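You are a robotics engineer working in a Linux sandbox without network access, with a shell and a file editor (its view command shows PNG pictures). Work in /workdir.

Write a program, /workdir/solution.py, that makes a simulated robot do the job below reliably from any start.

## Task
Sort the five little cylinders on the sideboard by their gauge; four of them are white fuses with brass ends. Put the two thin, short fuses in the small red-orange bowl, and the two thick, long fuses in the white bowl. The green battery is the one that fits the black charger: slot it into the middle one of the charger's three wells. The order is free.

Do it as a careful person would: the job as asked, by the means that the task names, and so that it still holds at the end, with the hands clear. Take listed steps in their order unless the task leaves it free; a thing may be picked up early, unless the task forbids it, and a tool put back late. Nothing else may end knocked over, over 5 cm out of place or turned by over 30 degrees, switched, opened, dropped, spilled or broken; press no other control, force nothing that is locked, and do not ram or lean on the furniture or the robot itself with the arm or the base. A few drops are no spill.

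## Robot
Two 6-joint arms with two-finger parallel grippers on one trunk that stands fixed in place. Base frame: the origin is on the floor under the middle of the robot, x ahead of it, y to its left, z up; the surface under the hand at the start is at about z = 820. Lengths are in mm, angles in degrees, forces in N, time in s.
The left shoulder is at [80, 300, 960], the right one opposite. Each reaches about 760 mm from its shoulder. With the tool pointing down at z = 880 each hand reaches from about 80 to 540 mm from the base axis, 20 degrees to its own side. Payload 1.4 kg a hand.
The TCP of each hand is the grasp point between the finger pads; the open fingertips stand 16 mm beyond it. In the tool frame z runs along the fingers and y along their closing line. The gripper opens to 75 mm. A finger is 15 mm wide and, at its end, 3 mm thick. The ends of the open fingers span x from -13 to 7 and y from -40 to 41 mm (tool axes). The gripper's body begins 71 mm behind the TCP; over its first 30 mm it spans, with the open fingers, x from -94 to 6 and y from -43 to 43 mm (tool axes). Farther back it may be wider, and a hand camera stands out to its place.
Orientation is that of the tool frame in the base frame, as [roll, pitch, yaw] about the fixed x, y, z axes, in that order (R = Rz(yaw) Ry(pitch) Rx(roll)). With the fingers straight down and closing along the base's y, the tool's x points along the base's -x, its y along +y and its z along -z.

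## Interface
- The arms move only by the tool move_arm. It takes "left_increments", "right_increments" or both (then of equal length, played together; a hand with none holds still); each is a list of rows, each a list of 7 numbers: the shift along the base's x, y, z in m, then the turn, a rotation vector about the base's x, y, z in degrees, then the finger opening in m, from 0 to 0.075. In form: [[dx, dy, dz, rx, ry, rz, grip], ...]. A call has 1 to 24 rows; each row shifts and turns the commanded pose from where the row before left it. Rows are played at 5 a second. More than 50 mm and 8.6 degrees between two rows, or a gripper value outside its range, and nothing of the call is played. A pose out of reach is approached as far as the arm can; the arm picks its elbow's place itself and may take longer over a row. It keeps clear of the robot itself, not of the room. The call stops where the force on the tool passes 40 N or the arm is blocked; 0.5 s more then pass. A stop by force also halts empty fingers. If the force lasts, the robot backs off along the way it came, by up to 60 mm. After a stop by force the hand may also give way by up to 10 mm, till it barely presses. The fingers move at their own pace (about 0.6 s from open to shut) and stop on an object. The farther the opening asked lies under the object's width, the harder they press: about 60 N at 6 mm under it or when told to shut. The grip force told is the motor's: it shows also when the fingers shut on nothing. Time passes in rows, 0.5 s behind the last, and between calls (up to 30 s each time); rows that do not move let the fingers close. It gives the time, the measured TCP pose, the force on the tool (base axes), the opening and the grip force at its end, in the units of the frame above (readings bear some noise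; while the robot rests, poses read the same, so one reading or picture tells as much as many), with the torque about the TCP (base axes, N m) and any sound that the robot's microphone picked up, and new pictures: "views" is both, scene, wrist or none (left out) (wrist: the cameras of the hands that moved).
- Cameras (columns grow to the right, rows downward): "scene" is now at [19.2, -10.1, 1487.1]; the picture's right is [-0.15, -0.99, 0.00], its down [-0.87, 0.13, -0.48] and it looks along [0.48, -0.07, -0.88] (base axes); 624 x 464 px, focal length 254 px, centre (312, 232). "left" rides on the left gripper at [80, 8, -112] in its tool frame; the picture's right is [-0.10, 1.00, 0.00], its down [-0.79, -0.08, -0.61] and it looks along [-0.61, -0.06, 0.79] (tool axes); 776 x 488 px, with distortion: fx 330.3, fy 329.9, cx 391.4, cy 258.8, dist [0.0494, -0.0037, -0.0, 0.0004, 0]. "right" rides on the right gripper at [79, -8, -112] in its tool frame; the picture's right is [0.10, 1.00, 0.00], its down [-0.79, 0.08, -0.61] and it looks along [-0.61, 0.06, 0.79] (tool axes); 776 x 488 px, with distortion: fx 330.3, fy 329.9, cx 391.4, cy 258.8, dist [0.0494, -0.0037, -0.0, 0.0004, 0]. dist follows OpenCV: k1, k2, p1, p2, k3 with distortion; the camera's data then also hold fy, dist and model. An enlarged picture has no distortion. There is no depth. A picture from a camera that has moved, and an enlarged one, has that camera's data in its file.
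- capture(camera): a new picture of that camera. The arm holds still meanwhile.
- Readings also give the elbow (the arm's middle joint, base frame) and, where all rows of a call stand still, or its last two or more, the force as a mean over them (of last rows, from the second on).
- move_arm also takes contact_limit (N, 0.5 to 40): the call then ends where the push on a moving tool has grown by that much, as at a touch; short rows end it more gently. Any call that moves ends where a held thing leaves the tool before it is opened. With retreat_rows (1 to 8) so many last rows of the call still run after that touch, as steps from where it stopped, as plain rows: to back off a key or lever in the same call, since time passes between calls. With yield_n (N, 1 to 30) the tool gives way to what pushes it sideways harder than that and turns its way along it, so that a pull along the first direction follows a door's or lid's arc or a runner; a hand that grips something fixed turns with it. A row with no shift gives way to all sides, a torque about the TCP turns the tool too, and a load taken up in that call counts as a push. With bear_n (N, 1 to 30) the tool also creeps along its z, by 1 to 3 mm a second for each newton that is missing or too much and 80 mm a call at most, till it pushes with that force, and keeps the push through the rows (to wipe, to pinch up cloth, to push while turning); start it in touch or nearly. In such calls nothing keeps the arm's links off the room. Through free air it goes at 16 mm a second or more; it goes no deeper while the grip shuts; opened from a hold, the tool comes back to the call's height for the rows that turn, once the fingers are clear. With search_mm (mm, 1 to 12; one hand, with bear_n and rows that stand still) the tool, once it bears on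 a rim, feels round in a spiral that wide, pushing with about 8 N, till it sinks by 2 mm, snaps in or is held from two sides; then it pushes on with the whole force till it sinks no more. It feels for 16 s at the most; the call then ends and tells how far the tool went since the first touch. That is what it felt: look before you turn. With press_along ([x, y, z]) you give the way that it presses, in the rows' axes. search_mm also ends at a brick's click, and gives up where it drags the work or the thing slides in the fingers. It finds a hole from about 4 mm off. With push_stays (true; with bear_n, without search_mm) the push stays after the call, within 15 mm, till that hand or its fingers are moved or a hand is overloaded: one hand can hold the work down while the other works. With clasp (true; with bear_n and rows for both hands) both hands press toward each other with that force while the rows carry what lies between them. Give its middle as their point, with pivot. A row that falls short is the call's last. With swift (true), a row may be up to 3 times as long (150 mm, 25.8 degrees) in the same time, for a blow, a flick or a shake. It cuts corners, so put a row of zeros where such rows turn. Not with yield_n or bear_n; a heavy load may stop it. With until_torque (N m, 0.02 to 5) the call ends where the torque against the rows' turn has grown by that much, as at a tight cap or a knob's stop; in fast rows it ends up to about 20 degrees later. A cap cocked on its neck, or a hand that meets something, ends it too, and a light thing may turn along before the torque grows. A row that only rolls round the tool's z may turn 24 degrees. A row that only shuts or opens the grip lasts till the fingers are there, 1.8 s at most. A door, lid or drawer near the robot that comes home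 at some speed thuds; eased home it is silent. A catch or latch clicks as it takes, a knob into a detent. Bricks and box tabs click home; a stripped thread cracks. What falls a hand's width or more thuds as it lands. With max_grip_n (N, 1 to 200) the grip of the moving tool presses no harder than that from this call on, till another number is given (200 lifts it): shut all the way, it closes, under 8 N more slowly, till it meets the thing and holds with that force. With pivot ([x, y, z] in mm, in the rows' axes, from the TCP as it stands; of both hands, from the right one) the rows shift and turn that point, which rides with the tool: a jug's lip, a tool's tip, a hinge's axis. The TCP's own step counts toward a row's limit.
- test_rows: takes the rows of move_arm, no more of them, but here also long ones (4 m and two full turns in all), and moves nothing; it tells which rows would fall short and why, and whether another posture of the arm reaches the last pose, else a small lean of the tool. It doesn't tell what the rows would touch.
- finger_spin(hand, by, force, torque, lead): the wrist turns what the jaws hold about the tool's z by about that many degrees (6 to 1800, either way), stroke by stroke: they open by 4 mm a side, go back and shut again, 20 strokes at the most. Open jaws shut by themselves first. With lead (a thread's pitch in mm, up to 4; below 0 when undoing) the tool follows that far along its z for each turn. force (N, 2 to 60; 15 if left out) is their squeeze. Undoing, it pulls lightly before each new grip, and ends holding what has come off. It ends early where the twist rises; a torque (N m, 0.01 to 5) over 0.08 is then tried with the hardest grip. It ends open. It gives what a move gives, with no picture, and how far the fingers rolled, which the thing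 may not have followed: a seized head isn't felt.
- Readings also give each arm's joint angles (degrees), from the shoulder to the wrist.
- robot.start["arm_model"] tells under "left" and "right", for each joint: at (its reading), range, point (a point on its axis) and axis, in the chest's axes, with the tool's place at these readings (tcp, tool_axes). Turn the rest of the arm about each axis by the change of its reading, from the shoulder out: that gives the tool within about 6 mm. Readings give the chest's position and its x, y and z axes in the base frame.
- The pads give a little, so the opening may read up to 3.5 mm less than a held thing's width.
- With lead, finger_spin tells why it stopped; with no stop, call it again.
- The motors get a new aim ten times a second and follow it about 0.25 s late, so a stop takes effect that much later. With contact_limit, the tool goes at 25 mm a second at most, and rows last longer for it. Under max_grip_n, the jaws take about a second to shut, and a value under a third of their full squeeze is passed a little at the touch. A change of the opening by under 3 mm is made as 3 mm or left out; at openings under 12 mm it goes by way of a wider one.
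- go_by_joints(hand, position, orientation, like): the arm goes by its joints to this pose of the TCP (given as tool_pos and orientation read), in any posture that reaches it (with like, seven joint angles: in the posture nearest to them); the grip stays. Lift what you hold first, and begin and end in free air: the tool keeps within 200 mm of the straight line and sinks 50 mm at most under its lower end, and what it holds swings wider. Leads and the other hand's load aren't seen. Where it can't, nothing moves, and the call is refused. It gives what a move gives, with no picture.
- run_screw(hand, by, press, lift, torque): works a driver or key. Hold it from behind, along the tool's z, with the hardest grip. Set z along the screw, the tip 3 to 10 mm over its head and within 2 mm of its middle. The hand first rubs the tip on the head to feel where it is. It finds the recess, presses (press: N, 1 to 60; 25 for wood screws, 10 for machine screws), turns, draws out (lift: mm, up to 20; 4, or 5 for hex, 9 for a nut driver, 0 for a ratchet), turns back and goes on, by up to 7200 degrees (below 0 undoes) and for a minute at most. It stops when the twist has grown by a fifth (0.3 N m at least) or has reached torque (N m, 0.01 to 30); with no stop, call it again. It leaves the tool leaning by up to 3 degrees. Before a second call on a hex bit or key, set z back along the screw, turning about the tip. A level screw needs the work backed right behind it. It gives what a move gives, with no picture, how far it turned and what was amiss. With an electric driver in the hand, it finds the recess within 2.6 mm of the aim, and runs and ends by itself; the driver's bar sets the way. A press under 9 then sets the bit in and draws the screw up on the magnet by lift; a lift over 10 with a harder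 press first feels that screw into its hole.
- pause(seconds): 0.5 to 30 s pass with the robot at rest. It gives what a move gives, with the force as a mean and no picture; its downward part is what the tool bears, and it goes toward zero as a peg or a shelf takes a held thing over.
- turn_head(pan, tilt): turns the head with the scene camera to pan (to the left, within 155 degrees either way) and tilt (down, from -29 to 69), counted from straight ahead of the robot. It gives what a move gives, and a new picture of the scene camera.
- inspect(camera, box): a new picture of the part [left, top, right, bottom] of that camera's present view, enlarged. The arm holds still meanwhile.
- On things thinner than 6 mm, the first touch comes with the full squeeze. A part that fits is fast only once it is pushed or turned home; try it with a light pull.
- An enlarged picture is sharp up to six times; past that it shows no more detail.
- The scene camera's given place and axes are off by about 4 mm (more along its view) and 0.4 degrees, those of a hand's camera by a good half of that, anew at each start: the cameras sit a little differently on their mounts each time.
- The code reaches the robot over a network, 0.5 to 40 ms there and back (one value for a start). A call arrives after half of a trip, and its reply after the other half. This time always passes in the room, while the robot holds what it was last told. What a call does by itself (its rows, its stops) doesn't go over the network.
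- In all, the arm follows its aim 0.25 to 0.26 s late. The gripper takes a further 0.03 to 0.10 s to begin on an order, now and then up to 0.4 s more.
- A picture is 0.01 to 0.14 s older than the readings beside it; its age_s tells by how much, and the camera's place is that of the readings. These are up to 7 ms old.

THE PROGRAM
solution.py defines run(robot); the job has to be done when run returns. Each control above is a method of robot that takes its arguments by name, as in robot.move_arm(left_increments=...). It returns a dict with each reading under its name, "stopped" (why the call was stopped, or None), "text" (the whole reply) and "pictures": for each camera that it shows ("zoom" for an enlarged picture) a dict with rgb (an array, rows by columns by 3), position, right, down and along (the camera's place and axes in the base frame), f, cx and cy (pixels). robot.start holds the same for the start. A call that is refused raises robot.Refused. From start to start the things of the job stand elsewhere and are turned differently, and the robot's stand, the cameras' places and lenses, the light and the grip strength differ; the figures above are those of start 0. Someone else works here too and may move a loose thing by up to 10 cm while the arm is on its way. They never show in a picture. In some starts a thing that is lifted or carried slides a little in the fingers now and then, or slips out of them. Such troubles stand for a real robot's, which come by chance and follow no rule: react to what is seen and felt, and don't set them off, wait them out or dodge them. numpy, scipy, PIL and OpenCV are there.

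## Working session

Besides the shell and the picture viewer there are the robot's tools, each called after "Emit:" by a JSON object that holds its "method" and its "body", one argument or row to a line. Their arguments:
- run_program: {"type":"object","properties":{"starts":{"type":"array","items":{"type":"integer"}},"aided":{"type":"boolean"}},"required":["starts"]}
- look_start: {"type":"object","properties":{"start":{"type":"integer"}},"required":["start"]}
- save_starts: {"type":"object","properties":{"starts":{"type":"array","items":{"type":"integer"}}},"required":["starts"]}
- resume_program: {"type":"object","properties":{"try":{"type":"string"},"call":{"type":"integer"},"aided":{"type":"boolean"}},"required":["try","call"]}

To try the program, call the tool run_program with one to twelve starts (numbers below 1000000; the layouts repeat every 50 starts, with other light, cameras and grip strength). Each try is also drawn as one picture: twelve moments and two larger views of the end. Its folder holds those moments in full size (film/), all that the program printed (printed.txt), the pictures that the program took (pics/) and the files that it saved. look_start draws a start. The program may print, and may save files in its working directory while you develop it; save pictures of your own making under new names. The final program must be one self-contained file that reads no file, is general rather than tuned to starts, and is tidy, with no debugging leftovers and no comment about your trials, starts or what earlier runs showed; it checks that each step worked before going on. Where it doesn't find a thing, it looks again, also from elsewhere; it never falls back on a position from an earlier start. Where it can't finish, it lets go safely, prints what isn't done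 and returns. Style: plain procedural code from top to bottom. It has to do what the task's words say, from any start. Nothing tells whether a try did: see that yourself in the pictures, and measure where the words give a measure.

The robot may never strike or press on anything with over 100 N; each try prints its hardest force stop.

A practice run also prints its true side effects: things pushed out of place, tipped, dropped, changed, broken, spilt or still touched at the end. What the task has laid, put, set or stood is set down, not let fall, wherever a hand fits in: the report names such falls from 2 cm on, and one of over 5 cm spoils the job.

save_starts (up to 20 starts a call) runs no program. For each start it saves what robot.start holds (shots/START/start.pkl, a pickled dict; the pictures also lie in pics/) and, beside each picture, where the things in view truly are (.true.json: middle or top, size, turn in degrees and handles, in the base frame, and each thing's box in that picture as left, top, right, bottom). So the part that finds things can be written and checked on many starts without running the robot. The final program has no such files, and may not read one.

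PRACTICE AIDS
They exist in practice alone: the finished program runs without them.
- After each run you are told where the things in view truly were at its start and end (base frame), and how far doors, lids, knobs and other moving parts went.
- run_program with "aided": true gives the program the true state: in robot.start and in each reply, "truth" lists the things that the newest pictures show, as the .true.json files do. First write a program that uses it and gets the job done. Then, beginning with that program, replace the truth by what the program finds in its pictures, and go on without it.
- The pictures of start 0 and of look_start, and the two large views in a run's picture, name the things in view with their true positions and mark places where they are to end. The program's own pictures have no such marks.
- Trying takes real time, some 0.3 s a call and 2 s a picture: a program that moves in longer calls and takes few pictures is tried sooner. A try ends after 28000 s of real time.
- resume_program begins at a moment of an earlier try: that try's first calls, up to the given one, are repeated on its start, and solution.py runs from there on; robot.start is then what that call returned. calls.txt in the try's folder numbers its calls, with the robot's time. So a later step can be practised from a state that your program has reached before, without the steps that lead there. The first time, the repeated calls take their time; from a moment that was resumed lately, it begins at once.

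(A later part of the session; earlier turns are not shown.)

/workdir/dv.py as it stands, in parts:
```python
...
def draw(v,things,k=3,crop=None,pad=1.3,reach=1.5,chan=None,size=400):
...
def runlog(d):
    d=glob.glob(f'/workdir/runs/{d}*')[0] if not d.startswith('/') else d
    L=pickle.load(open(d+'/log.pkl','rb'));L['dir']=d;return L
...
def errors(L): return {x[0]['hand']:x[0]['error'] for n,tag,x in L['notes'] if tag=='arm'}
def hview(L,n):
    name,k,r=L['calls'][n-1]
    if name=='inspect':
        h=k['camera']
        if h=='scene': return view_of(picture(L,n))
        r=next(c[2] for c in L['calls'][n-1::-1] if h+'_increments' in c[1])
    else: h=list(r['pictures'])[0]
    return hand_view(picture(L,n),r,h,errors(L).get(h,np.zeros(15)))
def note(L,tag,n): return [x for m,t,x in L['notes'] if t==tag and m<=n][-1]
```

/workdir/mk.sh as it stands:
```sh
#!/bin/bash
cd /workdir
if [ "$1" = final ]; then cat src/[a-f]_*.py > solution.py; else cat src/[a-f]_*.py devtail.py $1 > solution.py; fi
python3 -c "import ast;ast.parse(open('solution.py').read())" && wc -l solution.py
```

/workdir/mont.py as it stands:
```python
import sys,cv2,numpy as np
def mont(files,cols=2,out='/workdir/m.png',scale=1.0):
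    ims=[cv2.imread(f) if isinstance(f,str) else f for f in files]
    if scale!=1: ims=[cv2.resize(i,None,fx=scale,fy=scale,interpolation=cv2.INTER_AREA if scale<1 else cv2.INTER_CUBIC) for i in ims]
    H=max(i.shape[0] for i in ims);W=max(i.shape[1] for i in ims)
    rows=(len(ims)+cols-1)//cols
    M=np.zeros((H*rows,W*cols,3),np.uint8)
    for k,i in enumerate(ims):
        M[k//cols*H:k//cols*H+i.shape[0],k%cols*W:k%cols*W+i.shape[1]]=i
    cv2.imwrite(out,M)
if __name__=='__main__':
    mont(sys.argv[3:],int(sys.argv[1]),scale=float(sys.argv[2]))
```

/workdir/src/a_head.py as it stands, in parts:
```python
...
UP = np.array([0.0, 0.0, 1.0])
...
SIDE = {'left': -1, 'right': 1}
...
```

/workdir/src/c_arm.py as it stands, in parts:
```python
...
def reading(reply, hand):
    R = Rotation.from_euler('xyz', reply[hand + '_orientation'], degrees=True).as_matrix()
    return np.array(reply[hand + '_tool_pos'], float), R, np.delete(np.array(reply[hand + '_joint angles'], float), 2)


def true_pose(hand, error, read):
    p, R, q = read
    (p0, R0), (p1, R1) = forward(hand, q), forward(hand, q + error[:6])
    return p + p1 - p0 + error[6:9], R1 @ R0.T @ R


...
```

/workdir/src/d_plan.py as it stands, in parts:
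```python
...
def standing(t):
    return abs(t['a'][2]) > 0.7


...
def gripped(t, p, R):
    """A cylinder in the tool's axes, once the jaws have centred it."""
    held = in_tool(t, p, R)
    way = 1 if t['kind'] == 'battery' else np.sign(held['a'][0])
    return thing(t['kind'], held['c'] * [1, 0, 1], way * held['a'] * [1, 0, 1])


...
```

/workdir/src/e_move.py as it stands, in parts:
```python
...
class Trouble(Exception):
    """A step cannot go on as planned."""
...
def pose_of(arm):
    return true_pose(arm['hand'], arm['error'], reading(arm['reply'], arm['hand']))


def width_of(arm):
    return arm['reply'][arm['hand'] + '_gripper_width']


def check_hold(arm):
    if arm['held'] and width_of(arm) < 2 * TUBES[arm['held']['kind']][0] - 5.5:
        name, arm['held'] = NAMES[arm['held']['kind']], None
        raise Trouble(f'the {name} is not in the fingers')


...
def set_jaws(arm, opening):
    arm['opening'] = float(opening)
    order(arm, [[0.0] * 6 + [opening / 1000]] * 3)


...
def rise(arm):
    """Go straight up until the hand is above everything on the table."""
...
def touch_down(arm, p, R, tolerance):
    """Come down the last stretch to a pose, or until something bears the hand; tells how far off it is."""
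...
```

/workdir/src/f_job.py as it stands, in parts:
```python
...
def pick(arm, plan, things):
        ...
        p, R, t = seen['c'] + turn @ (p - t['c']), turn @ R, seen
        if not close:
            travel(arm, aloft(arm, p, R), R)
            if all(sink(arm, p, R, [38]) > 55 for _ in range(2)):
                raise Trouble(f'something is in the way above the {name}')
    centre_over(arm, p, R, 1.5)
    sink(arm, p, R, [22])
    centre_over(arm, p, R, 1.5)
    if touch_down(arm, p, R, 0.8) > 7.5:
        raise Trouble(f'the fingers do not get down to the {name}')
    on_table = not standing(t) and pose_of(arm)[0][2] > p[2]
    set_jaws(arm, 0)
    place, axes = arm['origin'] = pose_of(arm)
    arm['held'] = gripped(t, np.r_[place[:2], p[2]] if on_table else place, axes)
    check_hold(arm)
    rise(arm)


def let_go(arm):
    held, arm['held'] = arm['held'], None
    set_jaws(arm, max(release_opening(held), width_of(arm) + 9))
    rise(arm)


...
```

```bash
cd /workdir && cat > q.py <<'EOF'
from dv import *
L=runlog('015_start23');E=errors(L)
for n in range(199,207):
    name,k,r=L['calls'][n-1]
    p,R=true_pose('left',E['left'],reading(r,'left'))
    rows=np.array(k.get('left_increments',[[0]*7]))
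    print(n,name,len(rows),p,R[:,1].round(2),R[:,2].round(2),r['left_gripper_width'],r['left_finger_force'],r['left_force'],[ (t['centre'],t['yaw'],t['tilt']) for t in r.get('truth',[]) if '60 A' in t['name']])
print(L['calls'][204][2]['text'][:900])
EOF
python3 q.py; grep -h " pick <" runs/01[1345]_start*/out.txt | awk '{gsub(/[\[\]<>]/," ");print $3,$6,$NF}' | sort -k1,1 -k2,2n | awk '{printf "%s %s/%s  ", ($1!=p?"\n"$1:""),$2,$3; p=$1}'; echo; grep -l "left the tool" runs/*/out.txt
```

```text
199 move_arm 1 [560.6  81.6 854.5] [ 0.9 -0.4  0.3] [ 0.2 -0.3 -0.9] 32.5 0.1 [-0.2, 0.1, 1.2] [([521.0, 360.0, 839.0], 102.0, 4), ([563.0, 82.0, 830.0], 158.0, 0)]
200 move_arm 1 [558.6  80.9 841.5] [ 0.9 -0.4  0.3] [ 0.2 -0.3 -0.9] 32.5 0.1 [3.4, -1.5, 2.4] [([521.0, 360.0, 839.0], 102.0, 4), ([563.0, 82.0, 830.0], 158.0, 0)]
201 move_arm 3 [558.9  82.1 840.7] [ 0.9 -0.4  0.2] [ 0.2 -0.3 -0.9] 19.3 51.0 [2.8, -1.5, 2.3] [([521.0, 360.0, 839.0], 102.0, 4), ([564.0, 82.0, 830.0], 158.0, 1)]
202 move_arm 8 [546.1  87.8 919.6] [ 0.9 -0.4  0.2] [ 0.1 -0.2 -1. ] 18.5 50.9 [-6.1, 2.3, -3.5] [([521.0, 360.0, 839.0], 102.0, 4), ([552.0, 87.0, 901.0], 157.0, 9)]
203 move_arm 2 [539.9  90.6 932.6] [ 0.9 -0.4  0.2] [ 0.1 -0.2 -1. ] 18.5 50.9 [3.1, -1.1, -2.6] [([521.0, 360.0, 839.0], 102.0, 4), ([546.0, 91.0, 913.0], 157.0, 10)]
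204 move_arm 24 [534.5 276.4 928. ] [0.7 0.8 0.1] [ 0.2 -0.1 -1. ] 18.2 51.0 [-2.2, -0.4, -2.8] [([521.0, 360.0, 839.0], 102.0, 4), ([540.0, 276.0, 909.0], -133.0, 19)]
205 move_arm 16 [508.6 377.5 921.1] [-0.1  1.  -0. ] [ 0.2  0.  -1. ] 0.0 39.0 [0.2, 0.1, -0.3] [([522.0, 360.0, 839.0], 105.0, 15), ([530.0, 342.0, 845.0], -86.0, 116)]
206 move_arm 18 [ 231.7  400.7 1000.6] [-0.3  0.9  0. ] [ 0.2  0.1 -1. ] 75.0 0.0 [3.4, 0.4, 1.7] [([522.0, 360.0, 839.0], 105.0, 15), ([530.0, 342.0, 845.0], -86.0, 116)]
t: 386.6
left_tool_pos: [514.5, 376.7, 920.4]
left_orientation: [-179.7, 6.5, -176.8]
left_force: [0.2, 0.1, -0.3]
left_ft_torque: [-0.03, 0.0, -0.01]
left_gripper_width: 0.0
left_finger_force: 39.0
left_joint angles: [-9.4, 52.4, 0.0, 41.5, 79.6, 89.0, -6.2]
left_elbow: [286.0, 337.1, 1121.0]
right_tool_pos: [229.2, -394.8, 998.7]
right_orientation: [179.1, 11.8, 159.9]
right_force: [-0.2, -1.0, -0.1]
right_ft_torque: [0.02, 0.03, -0.02]
right_gripper_width: 74.8
right_finger_force: 0.1
right_joint angles: [-29.6, -18.0, 0.0, 114.5, 72.0, 87.1, -9.3]
right_elbow: [6.0, -269.9, 1210.9]
left joints allow a turn about the tool's z of: [110.0, -130.0]
chest position: [0.0, -0.2, 960.0]
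chest axes: [[1.0, 0.0, 0.0], [0.0, 1.0, 0.0], [0.0, 0.0, 1.0]]
head pan, tilt: [-0.1, 52.0]
stopped in row 16 (left hand): the held thing left the tool; the commanded pose is now the measured one

battery 10.5/12.60   11.0/12.50   11.0/12.90   11.1/12.60   11.2/12.80   11.3/12.80   11.4/12.50   11.4/12.80   11.5/12.80   11.6/12.70   11.6/12.80   11.6/12.80   11.7/11.60   11.7/12.80   11.8/12.50   11.8/12.60   11.8/12.80   11.9/12.60   11.9/12.60   11.9/12.80   12.0/12.50   12.0/12.60   12.0/12.70   12.0/12.70   12.1/12.40   12.1/12.70   12.2/12.50   12.2/12.60   12.2/12.70   12.3/12.50   12.3/12.60   12.9/12.60   13.6/12.80   14.1/12.80   21.1/12.80  
thick 4.3/19.20   4.8/19.40   5.5/19.20   5.5/19.20   5.6/19.40   5.7/19.20   5.8/19.30   6.2/19.40   6.4/19.20   6.4/19.40   6.7/19.20   6.7/19.30   6.9/19.50   7.1/19.20   7.2/19.20   7.2/19.50   7.4/19.30   7.5/19.20   7.6/19.40   7.7/19.20   7.7/19.40   7.8/19.20   7.9/19.20   8.0/19.10   8.0/19.20   8.0/19.20   8.1/19.20   8.1/19.40   8.2/19.20   8.2/19.20   8.2/19.30   8.3/19.10   8.4/19.30   8.6/19.30   8.6/19.30   8.7/19.30   8.7/19.40   8.9/19.50   9.0/19.20   9.0/19.40   9.1/19.00   9.1/19.20   9.2/19.20   9.5/19.40   9.7/18.90   9.7/19.40   9.9/19.20   10.0/19.40   10.1/19.20   10.1/19.20   10.2/19.00   10.2/19.30   10.3/19.40   10.5/19.10   10.7/19.10   10.8/19.20   10.8/19.20   10.9/19.30   11.0/19.20   11.0/19.20   11.2/19.20   11.2/19.20   11.3/18.50   11.7/19.00   11.9/19.20   12.0/19.10   12.0/19.20   12.1/18.80   12.3/19.10   12.3/19.40   12.5/19.10   12.5/19.20   12.6/19.20   12.6/19.20   12.8/18.90   13.5/19.20   17.9/19.20  
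thin 8.6/12.40   8.7/12.70   8.9/12.60   9.0/12.70   9.1/12.30   9.3/12.60   9.4/12.60   9.5/12.20   9.8/12.20   9.8/12.40   9.9/12.70   10.0/12.20   10.0/12.60   10.2/12.50   10.3/12.50   10.5/12.60   10.6/12.40   10.6/12.70   10.6/12.70   10.7/12.40   10.7/12.50   10.8/12.20   10.8/12.60   11.0/12.50   11.0/12.50   11.0/12.60   11.0/12.60   11.1/12.40   11.2/12.40   11.3/12.50   11.4/12.50   11.5/12.60   11.6/12.60   11.6/12.80   11.7/12.40   11.7/12.50   11.8/12.50   11.8/12.50   11.8/12.60   11.8/12.70   11.8/12.90   11.9/12.50   11.9/12.50   12.0/12.30   12.0/12.40   12.1/12.40   12.4/12.20   12.4/12.30   12.4/12.50   12.5/12.50   12.5/12.60   12.6/12.70   12.9/12.60   12.9/12.60   13.0/12.50   13.2/12.10   13.2/12.30   13.2/12.60   13.2/12.70   13.4/12.50   13.5/12.50   13.8/12.50   15.7/12.20  
runs/015_start23/out.txt
```

```bash
cd /workdir && cat > wd.py <<'EOF'
from dv import *
import re
rows=[]
for d in sorted(glob.glob('runs/0*_start*')):
    if not os.path.exists(d+'/log.pkl') or int(d[5:8])<9: continue
    try: L=runlog('/workdir/'+d)
    except Exception: continue
    for h in SIDE:
        seq=None
        for n,(name,k,r) in enumerate(L['calls'],1):
            inc=k.get(h+'_increments')
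            if inc is None: continue
            if inc[0][6]==0:
                if seq is None: seq=[];n0=n
                seq.append((r[h+'_gripper_width'],r[h+'_finger_force']))
            elif seq is not None:
                if len(seq)>2: rows.append((d[5:],n0,h,np.array(seq)))
                seq=None
drop=np.array([(s[0,0]-s[1,0],s[0,0]-s[:,0].min()) for *_,s in rows])
print(len(rows),np.percentile(drop[:,0],[1,10,50,90,97]),np.percentile(drop[:,1],[1,10,50,90,97]))
for (d,n,h,s),x in zip(rows,drop):
    if x[1]>0.35 or (s[0,0]>16 and s[0,0]<18.9) or s[0,0]<12.1: print(d,n,h,'F',s[1,1],s[:14,0],s[:,0].min())
EOF
python3 wd.py
```

```text
182 [-0.   0.   0.   0.   0.2] [0.  0.  0.  0.  0.3]
011_start3 51 right F 58.9 [11.6 11.6 11.6 11.6 11.6 11.6 11.6 11.6 11.6 11.6 11.6 11.6 11.6 11.6] 11.6
013_start9 211 right F 57.4 [18.8 18.8 18.8 18.8 18.8 18.8 18.8 18.8 18.8 18.8] 18.8
015_start14 80 right F 50.2 [12.8 12.8 12.4 12.4 12.4 12.4 12.4 12.4 12.4 12.4 12.4 12.4 12.4 12.4] 12.4
015_start23 201 left F 50.9 [19.3 18.5 18.5 18.2  0. ] 0.0
```

```bash
cd /workdir && sed -n 103,135p runs/015_start21/out.txt | cut -c1-230; cat > q.py <<'EOF'
from dv import *
L=runlog('015_start21');E=errors(L)
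ns=[n for n,tag,x in L['notes'] if tag=='tubes_in'][-2:]
mont([draw(hview(L,n),[note(L,'tubes_in',n)[0]]+note(L,'tubes_in',n)[1],k=1,reach=0) for n in ns],2)
for n in range(ns[0],ns[1]):
    name,k,r=L['calls'][n-1]
    print(n,[ (t['centre']) for t in r.get('truth',[]) if '30 A' in t['name'] or 'salsa' in t['name']],r['left_gripper_width'])
EOF
python3 q.py
```

```text
189  choose {hand=left thing=<thin [466.9 118.5 827.0] [0.80 -0.60 -0.00] 0.85> p=[461.9 122.2 836.6] opening=36.00 cost=6.95 pitch=50.00 held=<thin [3.4 -0.00 10.9] [0.64 -0.00 -0.77] > put_cost=5.08 relay=None}
191  find_again <thin [465.3 118.6 826.6] [0.79 -0.61 -0.00] 0.66> d [-1.6 0.11 -0.44]
193  sink (38) [4.7 -0.62 44.3] [-0.18 -0.33 0.24] lead [1.3 -0.94 -7.2] F [0.40 -0.40 2.1]
194  find_again <thin [467.4 118.7 825.4] [0.79 -0.61 -0.00] 0.60> d [2.1 0.07 -1.2]
195  centre_over [-0.28 -0.16 37.6] [0.07 0.35 -0.01]
196  sink (22) [-0.43 0.97 28.4] [-0.01 -0.32 0.07] lead [1.5 -1.6 -6.8] F [2.7 -1.6 2.0]
196  centre_over [-0.43 0.97 28.4] [-0.01 -0.32 0.07]
197  sink (8) [0.55 -0.85 8.6] [-0.01 -0.32 -0.13] lead [0.94 -0.72 -7.3] F [-0.80 0.40 1.7]
198  sink (0) [-0.17 0.08 -0.11] [-0.06 -0.29 -0.01] lead [1.1 -0.79 -7.2] F [-0.70 0.50 1.2]
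200  pick <thin [2.8 0.00 10.8] [0.64 -0.00 -0.77] > 12.20
203 >find_in_hand <thin [2.8 0.00 10.8] [0.64 -0.00 -0.77] >
203  find_in_hand <thin [2.8 0.00 10.8] [0.64 -0.00 -0.77] >
203  find_again <red [457.7 -243.3 819.7] [0.00 0.00 1.00] 0.92> d [5.0 -7.6 -0.27]
203  tubes_in (<thin [0.00 0.00 14.0] [0.98 0.21 0.00] 0.64>)
203 >set_down <thin [475.3 -236.5 852.7] [-0.36 0.93 -0.00] > [0.48 -0.64 -0.60]
205  centre_over [-3.8 4.4 73.2] [-0.61 -0.39 -0.04]
206  sink (30) [0.31 -2.5 37.7] [-0.72 -0.87 0.07] lead [1.6 -0.69 -8.5] F [6.1 -6.3 1.7]
207  sink (8) [-0.23 -0.50 8.0] [0.39 -0.03 -0.09] lead [1.8 -0.18 -8.5] F [-5.4 7.2 0.80]
208  sink (0) [-0.33 -1.1 2.1] [0.29 -0.10 -0.12] lead [2.1 0.93 -10.6] F [6.5 -8.1 0.40]
209  sink (0) [2.1 -2.2 -2.2] [-0.81 -0.80 -0.00] lead [-0.05 3.2 -8.3] F [-3.7 2.7 0.60]
210  sink (0) [2.1 0.14 -1.4] [-0.21 -0.25 0.02] lead [-2.1 3.2 -6.9] F [6.1 -7.9 -0.10]
218  find_again <red [458.0 -240.8 819.1] [0.00 0.00 1.00] 0.84> d [0.36 2.6 -0.60]
218  tubes_in (<thin [28.5 3.0 14.0] [-0.31 0.95 0.00] 0.98> <thin [-1.5 9.0 14.0] [0.81 0.59 0.00] 0.64>)
222  survey (<battery [583.2 25.0 857.0] [0.00 0.00 1.00] 1.87> <white [458.5 292.0 820.0] [0.00 -0.00 1.00] 0.92> <red [457.2 -239.1 820.0] [0.00 0.00 1.00] 0.87> <charger [583.2 24.0 856.0] [1.00 0.01 -0.00] 0.87>)
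222 cpu 54.41
203 [[465.0, -242.0, 834.0], [466.0, -240.0, 842.0], [462.0, -234.0, 914.0]] 12.2
204 [[465.0, -242.0, 834.0], [466.0, -240.0, 842.0], [482.0, -230.0, 914.0]] 12.2
205 [[465.0, -242.0, 834.0], [466.0, -240.0, 842.0], [485.0, -236.0, 923.0]] 12.2
206 [[465.0, -242.0, 834.0], [466.0, -240.0, 842.0], [489.0, -243.0, 887.0]] 12.2
207 [[465.0, -242.0, 834.0], [466.0, -240.0, 842.0], [488.0, -242.0, 858.0]] 12.2
208 [[467.0, -243.0, 834.0], [467.0, -241.0, 841.0], [488.0, -242.0, 851.0]] 12.2
209 [[469.0, -246.0, 834.0], [470.0, -243.0, 842.0], [489.0, -244.0, 848.0]] 12.2
210 [[469.0, -244.0, 834.0], [470.0, -243.0, 842.0], [489.0, -242.0, 848.0]] 12.2
211 [[469.0, -245.0, 834.0], [470.0, -243.0, 842.0], [488.0, -242.0, 848.0]] 22.4
212 [[469.0, -245.0, 834.0], [470.0, -243.0, 842.0], [488.0, -243.0, 848.0]] 22.4
213 [[469.0, -245.0, 834.0], [470.0, -243.0, 842.0], [488.0, -243.0, 848.0]] 22.4
214 [[469.0, -245.0, 834.0], [470.0, -243.0, 842.0], [488.0, -243.0, 848.0]] 74.5
215 [[469.0, -245.0, 834.0], [470.0, -243.0, 842.0], [488.0, -243.0, 848.0]] 74.5
216 [[469.0, -245.0, 834.0], [470.0, -243.0, 842.0], [488.0, -243.0, 848.0]] 74.5
217 [[469.0, -245.0, 834.0], [470.0, -243.0, 842.0], [488.0, -243.0, 848.0]] 74.5
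```

View /workdir/m.png

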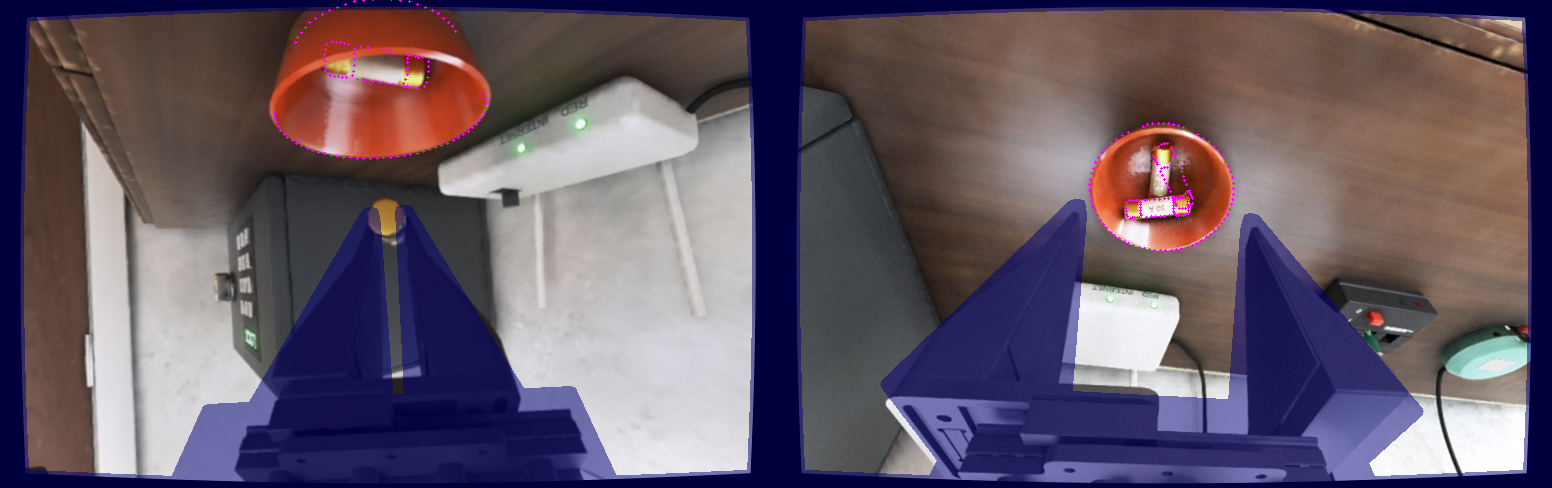

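```bash
cd /workdir && python3 - <<'EOF'
p='src/f_job.py';s=open(p).read()
old=s[s.index("    if touch_down(arm, p, R, 0.8) > 7.5:"):s.index("def let_go")]
new='''    feel = 0.0 if standing(t) else 3.5  # beside a lying cylinder the fingertips go on until they meet the table
    if touch_down(arm, p - feel * UP, R, 0.8) > 6.5 + feel:
        raise Trouble(f'the fingers do not get down to the {name}')
    set_jaws(arm, 0)
    place, axes = arm['origin'] = pose_of(arm)
    arm['held'] = gripped(t, place if standing(t) else np.r_[place[:2], p[2] - 1], axes)
    check_hold(arm)
    width = width_of(arm)
    rise(arm)
    if width_of(arm) < width - 0.5:
        raise Trouble(f'the {name} is slipping toward the fingertips')


'''
s=s.replace(old,new)
open(p,'w').write(s)
EOF
./mk.sh; grep -h "TROUBLE\|STOP\|SOUND" runs/015_*/out.txt | cut -c1-150; grep -B3 -A3 TROUBLE runs/015_start2[28]/out.txt | cut -c1-250; grep -h "feed_in" runs/015_*/out.txt | cut -c1-150; sed -n 12,36p runs/015_start24/out.txt | cut -c1-200
```

```text
1636 solution.py
103 !! TROUBLE in find_again the thick fuse is not where it was
205   STOP stopped in row 16 (left hand): the held thing left the tool; the commanded pose is now the measured one ()
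205 !! TROUBLE in play the thick fuse is not in the fingers
188 !! TROUBLE in find_again the thin fuse is not where it was
runs/015_start22/out.txt- 97  choose {hand=left thing=<thick [434.1 217.6 830.2] [0.20 0.98 0.00] 0.94> p=[434.3 218.6 837.9] opening=42.50 cost=0.00 pitch=10.00 held=<thick [0.37 -0.00 7.8] [0.98 0.00 -0.17] > put_cost=0.00 relay=None}
runs/015_start22/out.txt-100  find_again <thick [428.7 214.3 830.2] [0.20 0.98 -0.00] 0.95> d [-5.4 -3.4 0.00]
runs/015_start22/out.txt-102  sink (38) [0.55 -1.5 43.5] [0.22 -0.85 -0.11] lead [-0.22 0.39 -5.7] F [0.60 -0.30 2.0]
runs/015_start22/out.txt:103 !! TROUBLE in find_again the thick fuse is not where it was
runs/015_start22/out.txt-109  survey (<battery [657.9 23.5 857.0] [0.00 0.00 1.00] 1.89> <red [571.9 -279.8 820.0] [-0.00 -0.00 1.00] 0.94> <thick [553.9 -60.5 830.2] [-0.99 0.14 -0.00] 0.93> <white [508.2 385.3 820.0] [0.00 -0.00 1.00] 0.89> <thin [
runs/015_start22/out.txt-109  choose {hand=left thing=<thick [458.2 140.6 830.2] [-0.15 -0.99 -0.00] 0.85> p=[458.3 141.6 837.9] opening=42.50 cost=0.00 pitch=10.00 held=<thick [0.37 0.00 7.8] [0.98 0.00 -0.17] > put_cost=0.00 relay=None}
runs/015_start22/out.txt-112  find_again <thick [454.5 138.4 830.2] [-0.16 -0.99 0.00] 0.93> d [-3.7 -2.3 -0.03]
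--
runs/015_start28/out.txt-182  choose {hand=right thing=<thin [448.0 -46.6 827.0] [-0.94 -0.33 0.00] 0.85> p=[445.7 -47.4 838.4] opening=36.00 cost=3.59 pitch=20.00 held=<thin [1.6 0.00 11.6] [0.94 -0.00 -0.34] > put_cost=3.19 relay=None}
runs/015_start28/out.txt-185  find_again <thin [447.2 -45.5 826.7] [-0.94 -0.33 -0.00] 0.97> d [-0.80 1.1 -0.27]
runs/015_start28/out.txt-187  sink (38) [1.9 2.7 42.8] [0.54 -0.38 0.26] lead [1.7 -2.0 -7.2] F [0.30 0.50 1.5]
runs/015_start28/out.txt:188 !! TROUBLE in find_again the thin fuse is not where it was
runs/015_start28/out.txt-195  survey (<battery [649.5 -26.3 857.0] [0.00 0.00 1.00] 1.86> <thin [540.2 -75.5 827.0] [-0.95 -0.30 -0.00] 0.90> <red [581.9 -246.2 820.0] [0.00 -0.00 1.00] 0.89> <charger [650.5 -27.3 856.0] [1.00 -0.01 0.00] 0.86> <whit
runs/015_start28/out.txt-195  choose {hand=right thing=<thin [540.2 -75.5 827.0] [-0.95 -0.30 -0.00] 0.90> p=[537.9 -76.2 838.4] opening=36.00 cost=3.59 pitch=20.00 held=<thin [1.6 -0.00 11.6] [0.94 -0.00 -0.34] > put_cost=3.19 relay=None}
runs/015_start28/out.txt-198  find_again <thin [539.7 -73.5 826.8] [-0.95 -0.31 -0.00] 0.98> d [-0.50 2.0 -0.21]
108  feed_in 23.00 24.00 [-0.57 -0.44 -24.0] [-0.19 0.02 -0.22] lead [1.4 -0.22 -4.9] F [2.3 1.1 0.70]
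 88  feed_in 23.00 23.64 [0.24 0.20 -23.6] [0.17 0.30 0.07] lead [2.3 0.19 -5.0] F [-1.2 0.70 1.1]
 87  feed_in 23.00 24.99 [-0.56 0.87 -25.0] [0.07 0.30 0.07] lead [2.7 1.5 -5.1] F [-6.7 2.5 1.4]
 83  feed_in 23.00 23.49 [-0.09 -0.37 -23.5] [-0.04 -0.31 0.08] lead [2.6 0.94 -7.7] F [4.8 -1.8 0.30]
 79  feed_in 23.00 3.51 [2.5 -1.1 -3.5] [-0.48 -0.65 -0.15] lead [-0.86 6.0 -18.3] F [2.8 -2.0 4.1]
108  feed_in 23.00 22.07 [-0.48 0.46 -22.1] [0.08 0.16 0.01] lead [5.4 -0.04 -8.1] F [2.5 -2.1 2.7]
 81  feed_in 23.00 25.04 [-0.24 0.05 -25.0] [-0.14 0.04 -0.09] lead [3.3 -1.9 -5.1] F [-3.1 -1.4 1.8]
 83  feed_in 23.00 25.36 [-0.30 -0.75 -25.4] [-0.07 0.16 -0.11] lead [4.2 -0.28 -4.5] F [-4.1 -2.7 1.5]
 81  feed_in 23.00 22.24 [0.32 -0.41 -22.2] [0.03 0.00 -0.04] lead [1.6 0.57 -7.0] F [-2.5 1.00 0.00]
 84  feed_in 23.00 24.83 [-0.63 0.66 -24.8] [0.02 0.03 0.04] lead [2.7 3.0 -6.0] F [1.2 0.90 1.5]
 91  feed_in 23.00 22.40 [0.50 -0.04 -22.4] [-0.11 -0.14 -0.06] lead [2.3 1.0 -2.8] F [1.2 0.20 2.1]
 41  choose {hand=left thing=<battery [374.8 -29.3 845.0] [0.00 -0.00 1.00] 0.80> p=[372.6 -26.9 863.3] opening=36.00 cost=2.77 pitch=55.00 held=<battery [13.1 -0.00 13.2] [-0.82 -0.00 -0.57] > put_co
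 44  find_standing <battery [374.3 -31.6 844.3] [0.00 -0.00 1.00] 0.99> d [-0.58 -2.3 -0.75]
 46  sink (38) [0.26 -2.5 41.6] [-0.03 0.13 -0.05] lead [4.5 2.2 -5.8] F [-0.50 -0.70 2.0]
 47  find_standing <battery [376.5 -31.3 843.9] [-0.00 -0.00 1.00] 1.00> d [2.2 0.31 -0.37]
 48  centre_over [0.45 0.25 41.5] [-0.06 0.18 0.07]
 49  sink (22) [-0.03 0.65 21.3] [-0.13 0.11 0.07] lead [4.1 1.2 -4.6] F [-0.80 -0.10 2.3]
 49  centre_over [-0.03 0.65 21.3] [-0.13 0.11 0.07]
 50  sink (8) [0.96 -0.06 9.5] [0.12 0.01 -0.10] lead [3.2 1.2 -6.1] F [0.10 -1.2 2.7]
 51  sink (0) [-0.55 0.33 -0.51] [-0.07 -0.23 -0.12] lead [3.7 0.90 -5.6] F [1.1 -0.70 1.1]
 53  pick <battery [11.2 -0.00 13.6] [-0.82 0.00 -0.57] > 12.80
 55 >find_in_hand <battery [11.2 -0.00 13.6] [-0.82 0.00 -0.57] >
 55  find_in_hand <battery [11.2 -0.00 13.6] [-0.82 0.00 -0.57] >
 58  sink (34 24) [0.33 0.16 25.0] [-0.23 -0.10 0.02] lead [4.6 1.3 -7.6] F [0.60 -0.40 1.6]
 58  centre_over [0.33 0.16 25.0] [-0.23 -0.10 0.02]
 62  sight_battery <battery [599.9 -28.2 907.4] [-0.00 0.01 1.00] 1.00> foot [-0.71 -3.6 26.4] <battery [9.6 -3.5 13.4] [-0.82 0.01 -0.58] 1.00> <battery [11.2 -0.00 13.6] [-0.82 0.00 -0.57] >
 64  sink (21 11) [0.14 -0.83 11.9] [-0.05 -0.01 -0.29] lead [5.1 2.5 -6.7] F [2.3 -1.8 1.5]
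 64  centre_over [0.14 -0.83 11.9] [-0.05 -0.01 -0.29]
 68  sight_battery <battery [600.8 -25.6 892.1] [0.01 -0.00 1.00] 0.97> foot [-0.21 -0.63 11.1] <battery [9.9 -3.4 13.6] [-0.82 0.01 -0.57] 0.97> <battery [11.2 -0.00 13.6] [-0.82 0.00 -0.57] >
 70  centre_over [0.40 0.07 6.5] [0.09 0.16 -0.04]
 79  feed_in 23.00 3.51 [2.5 -1.1 -3.5] [-0.48 -0.65 -0.15] lead [-0.86 6.0 -18.3] F [2.8 -2.0 4.1]
 81 >find_in_hand <battery [11.2 -0.00 13.6] [-0.82 0.00 -0.57] >
 81  find_in_hand <battery [11.2 -0.00 13.6] [-0.82 0.00 -0.57] >
 83  sink (34 24) [0.48 -0.22 27.7] [-0.13 -0.17 -0.14] lead [4.9 1.1 8.2] F [4.1 -2.9 -0.40]
 83  centre_over [0.48 -0.22 27.7] [-0.13 -0.17 -0.14]
 87  sight_battery <battery [603.4 -25.4 909.0] [-0.01 0.01 1.00] 1.00> foot [2.9 -0.78 28.0] <battery [8.6 -2.5 15.3] [-0.82 0.01 -0.58] 1.00> <battery [11.2 -0.00 13.6] [-0.82 0.00 -0.57] >
```

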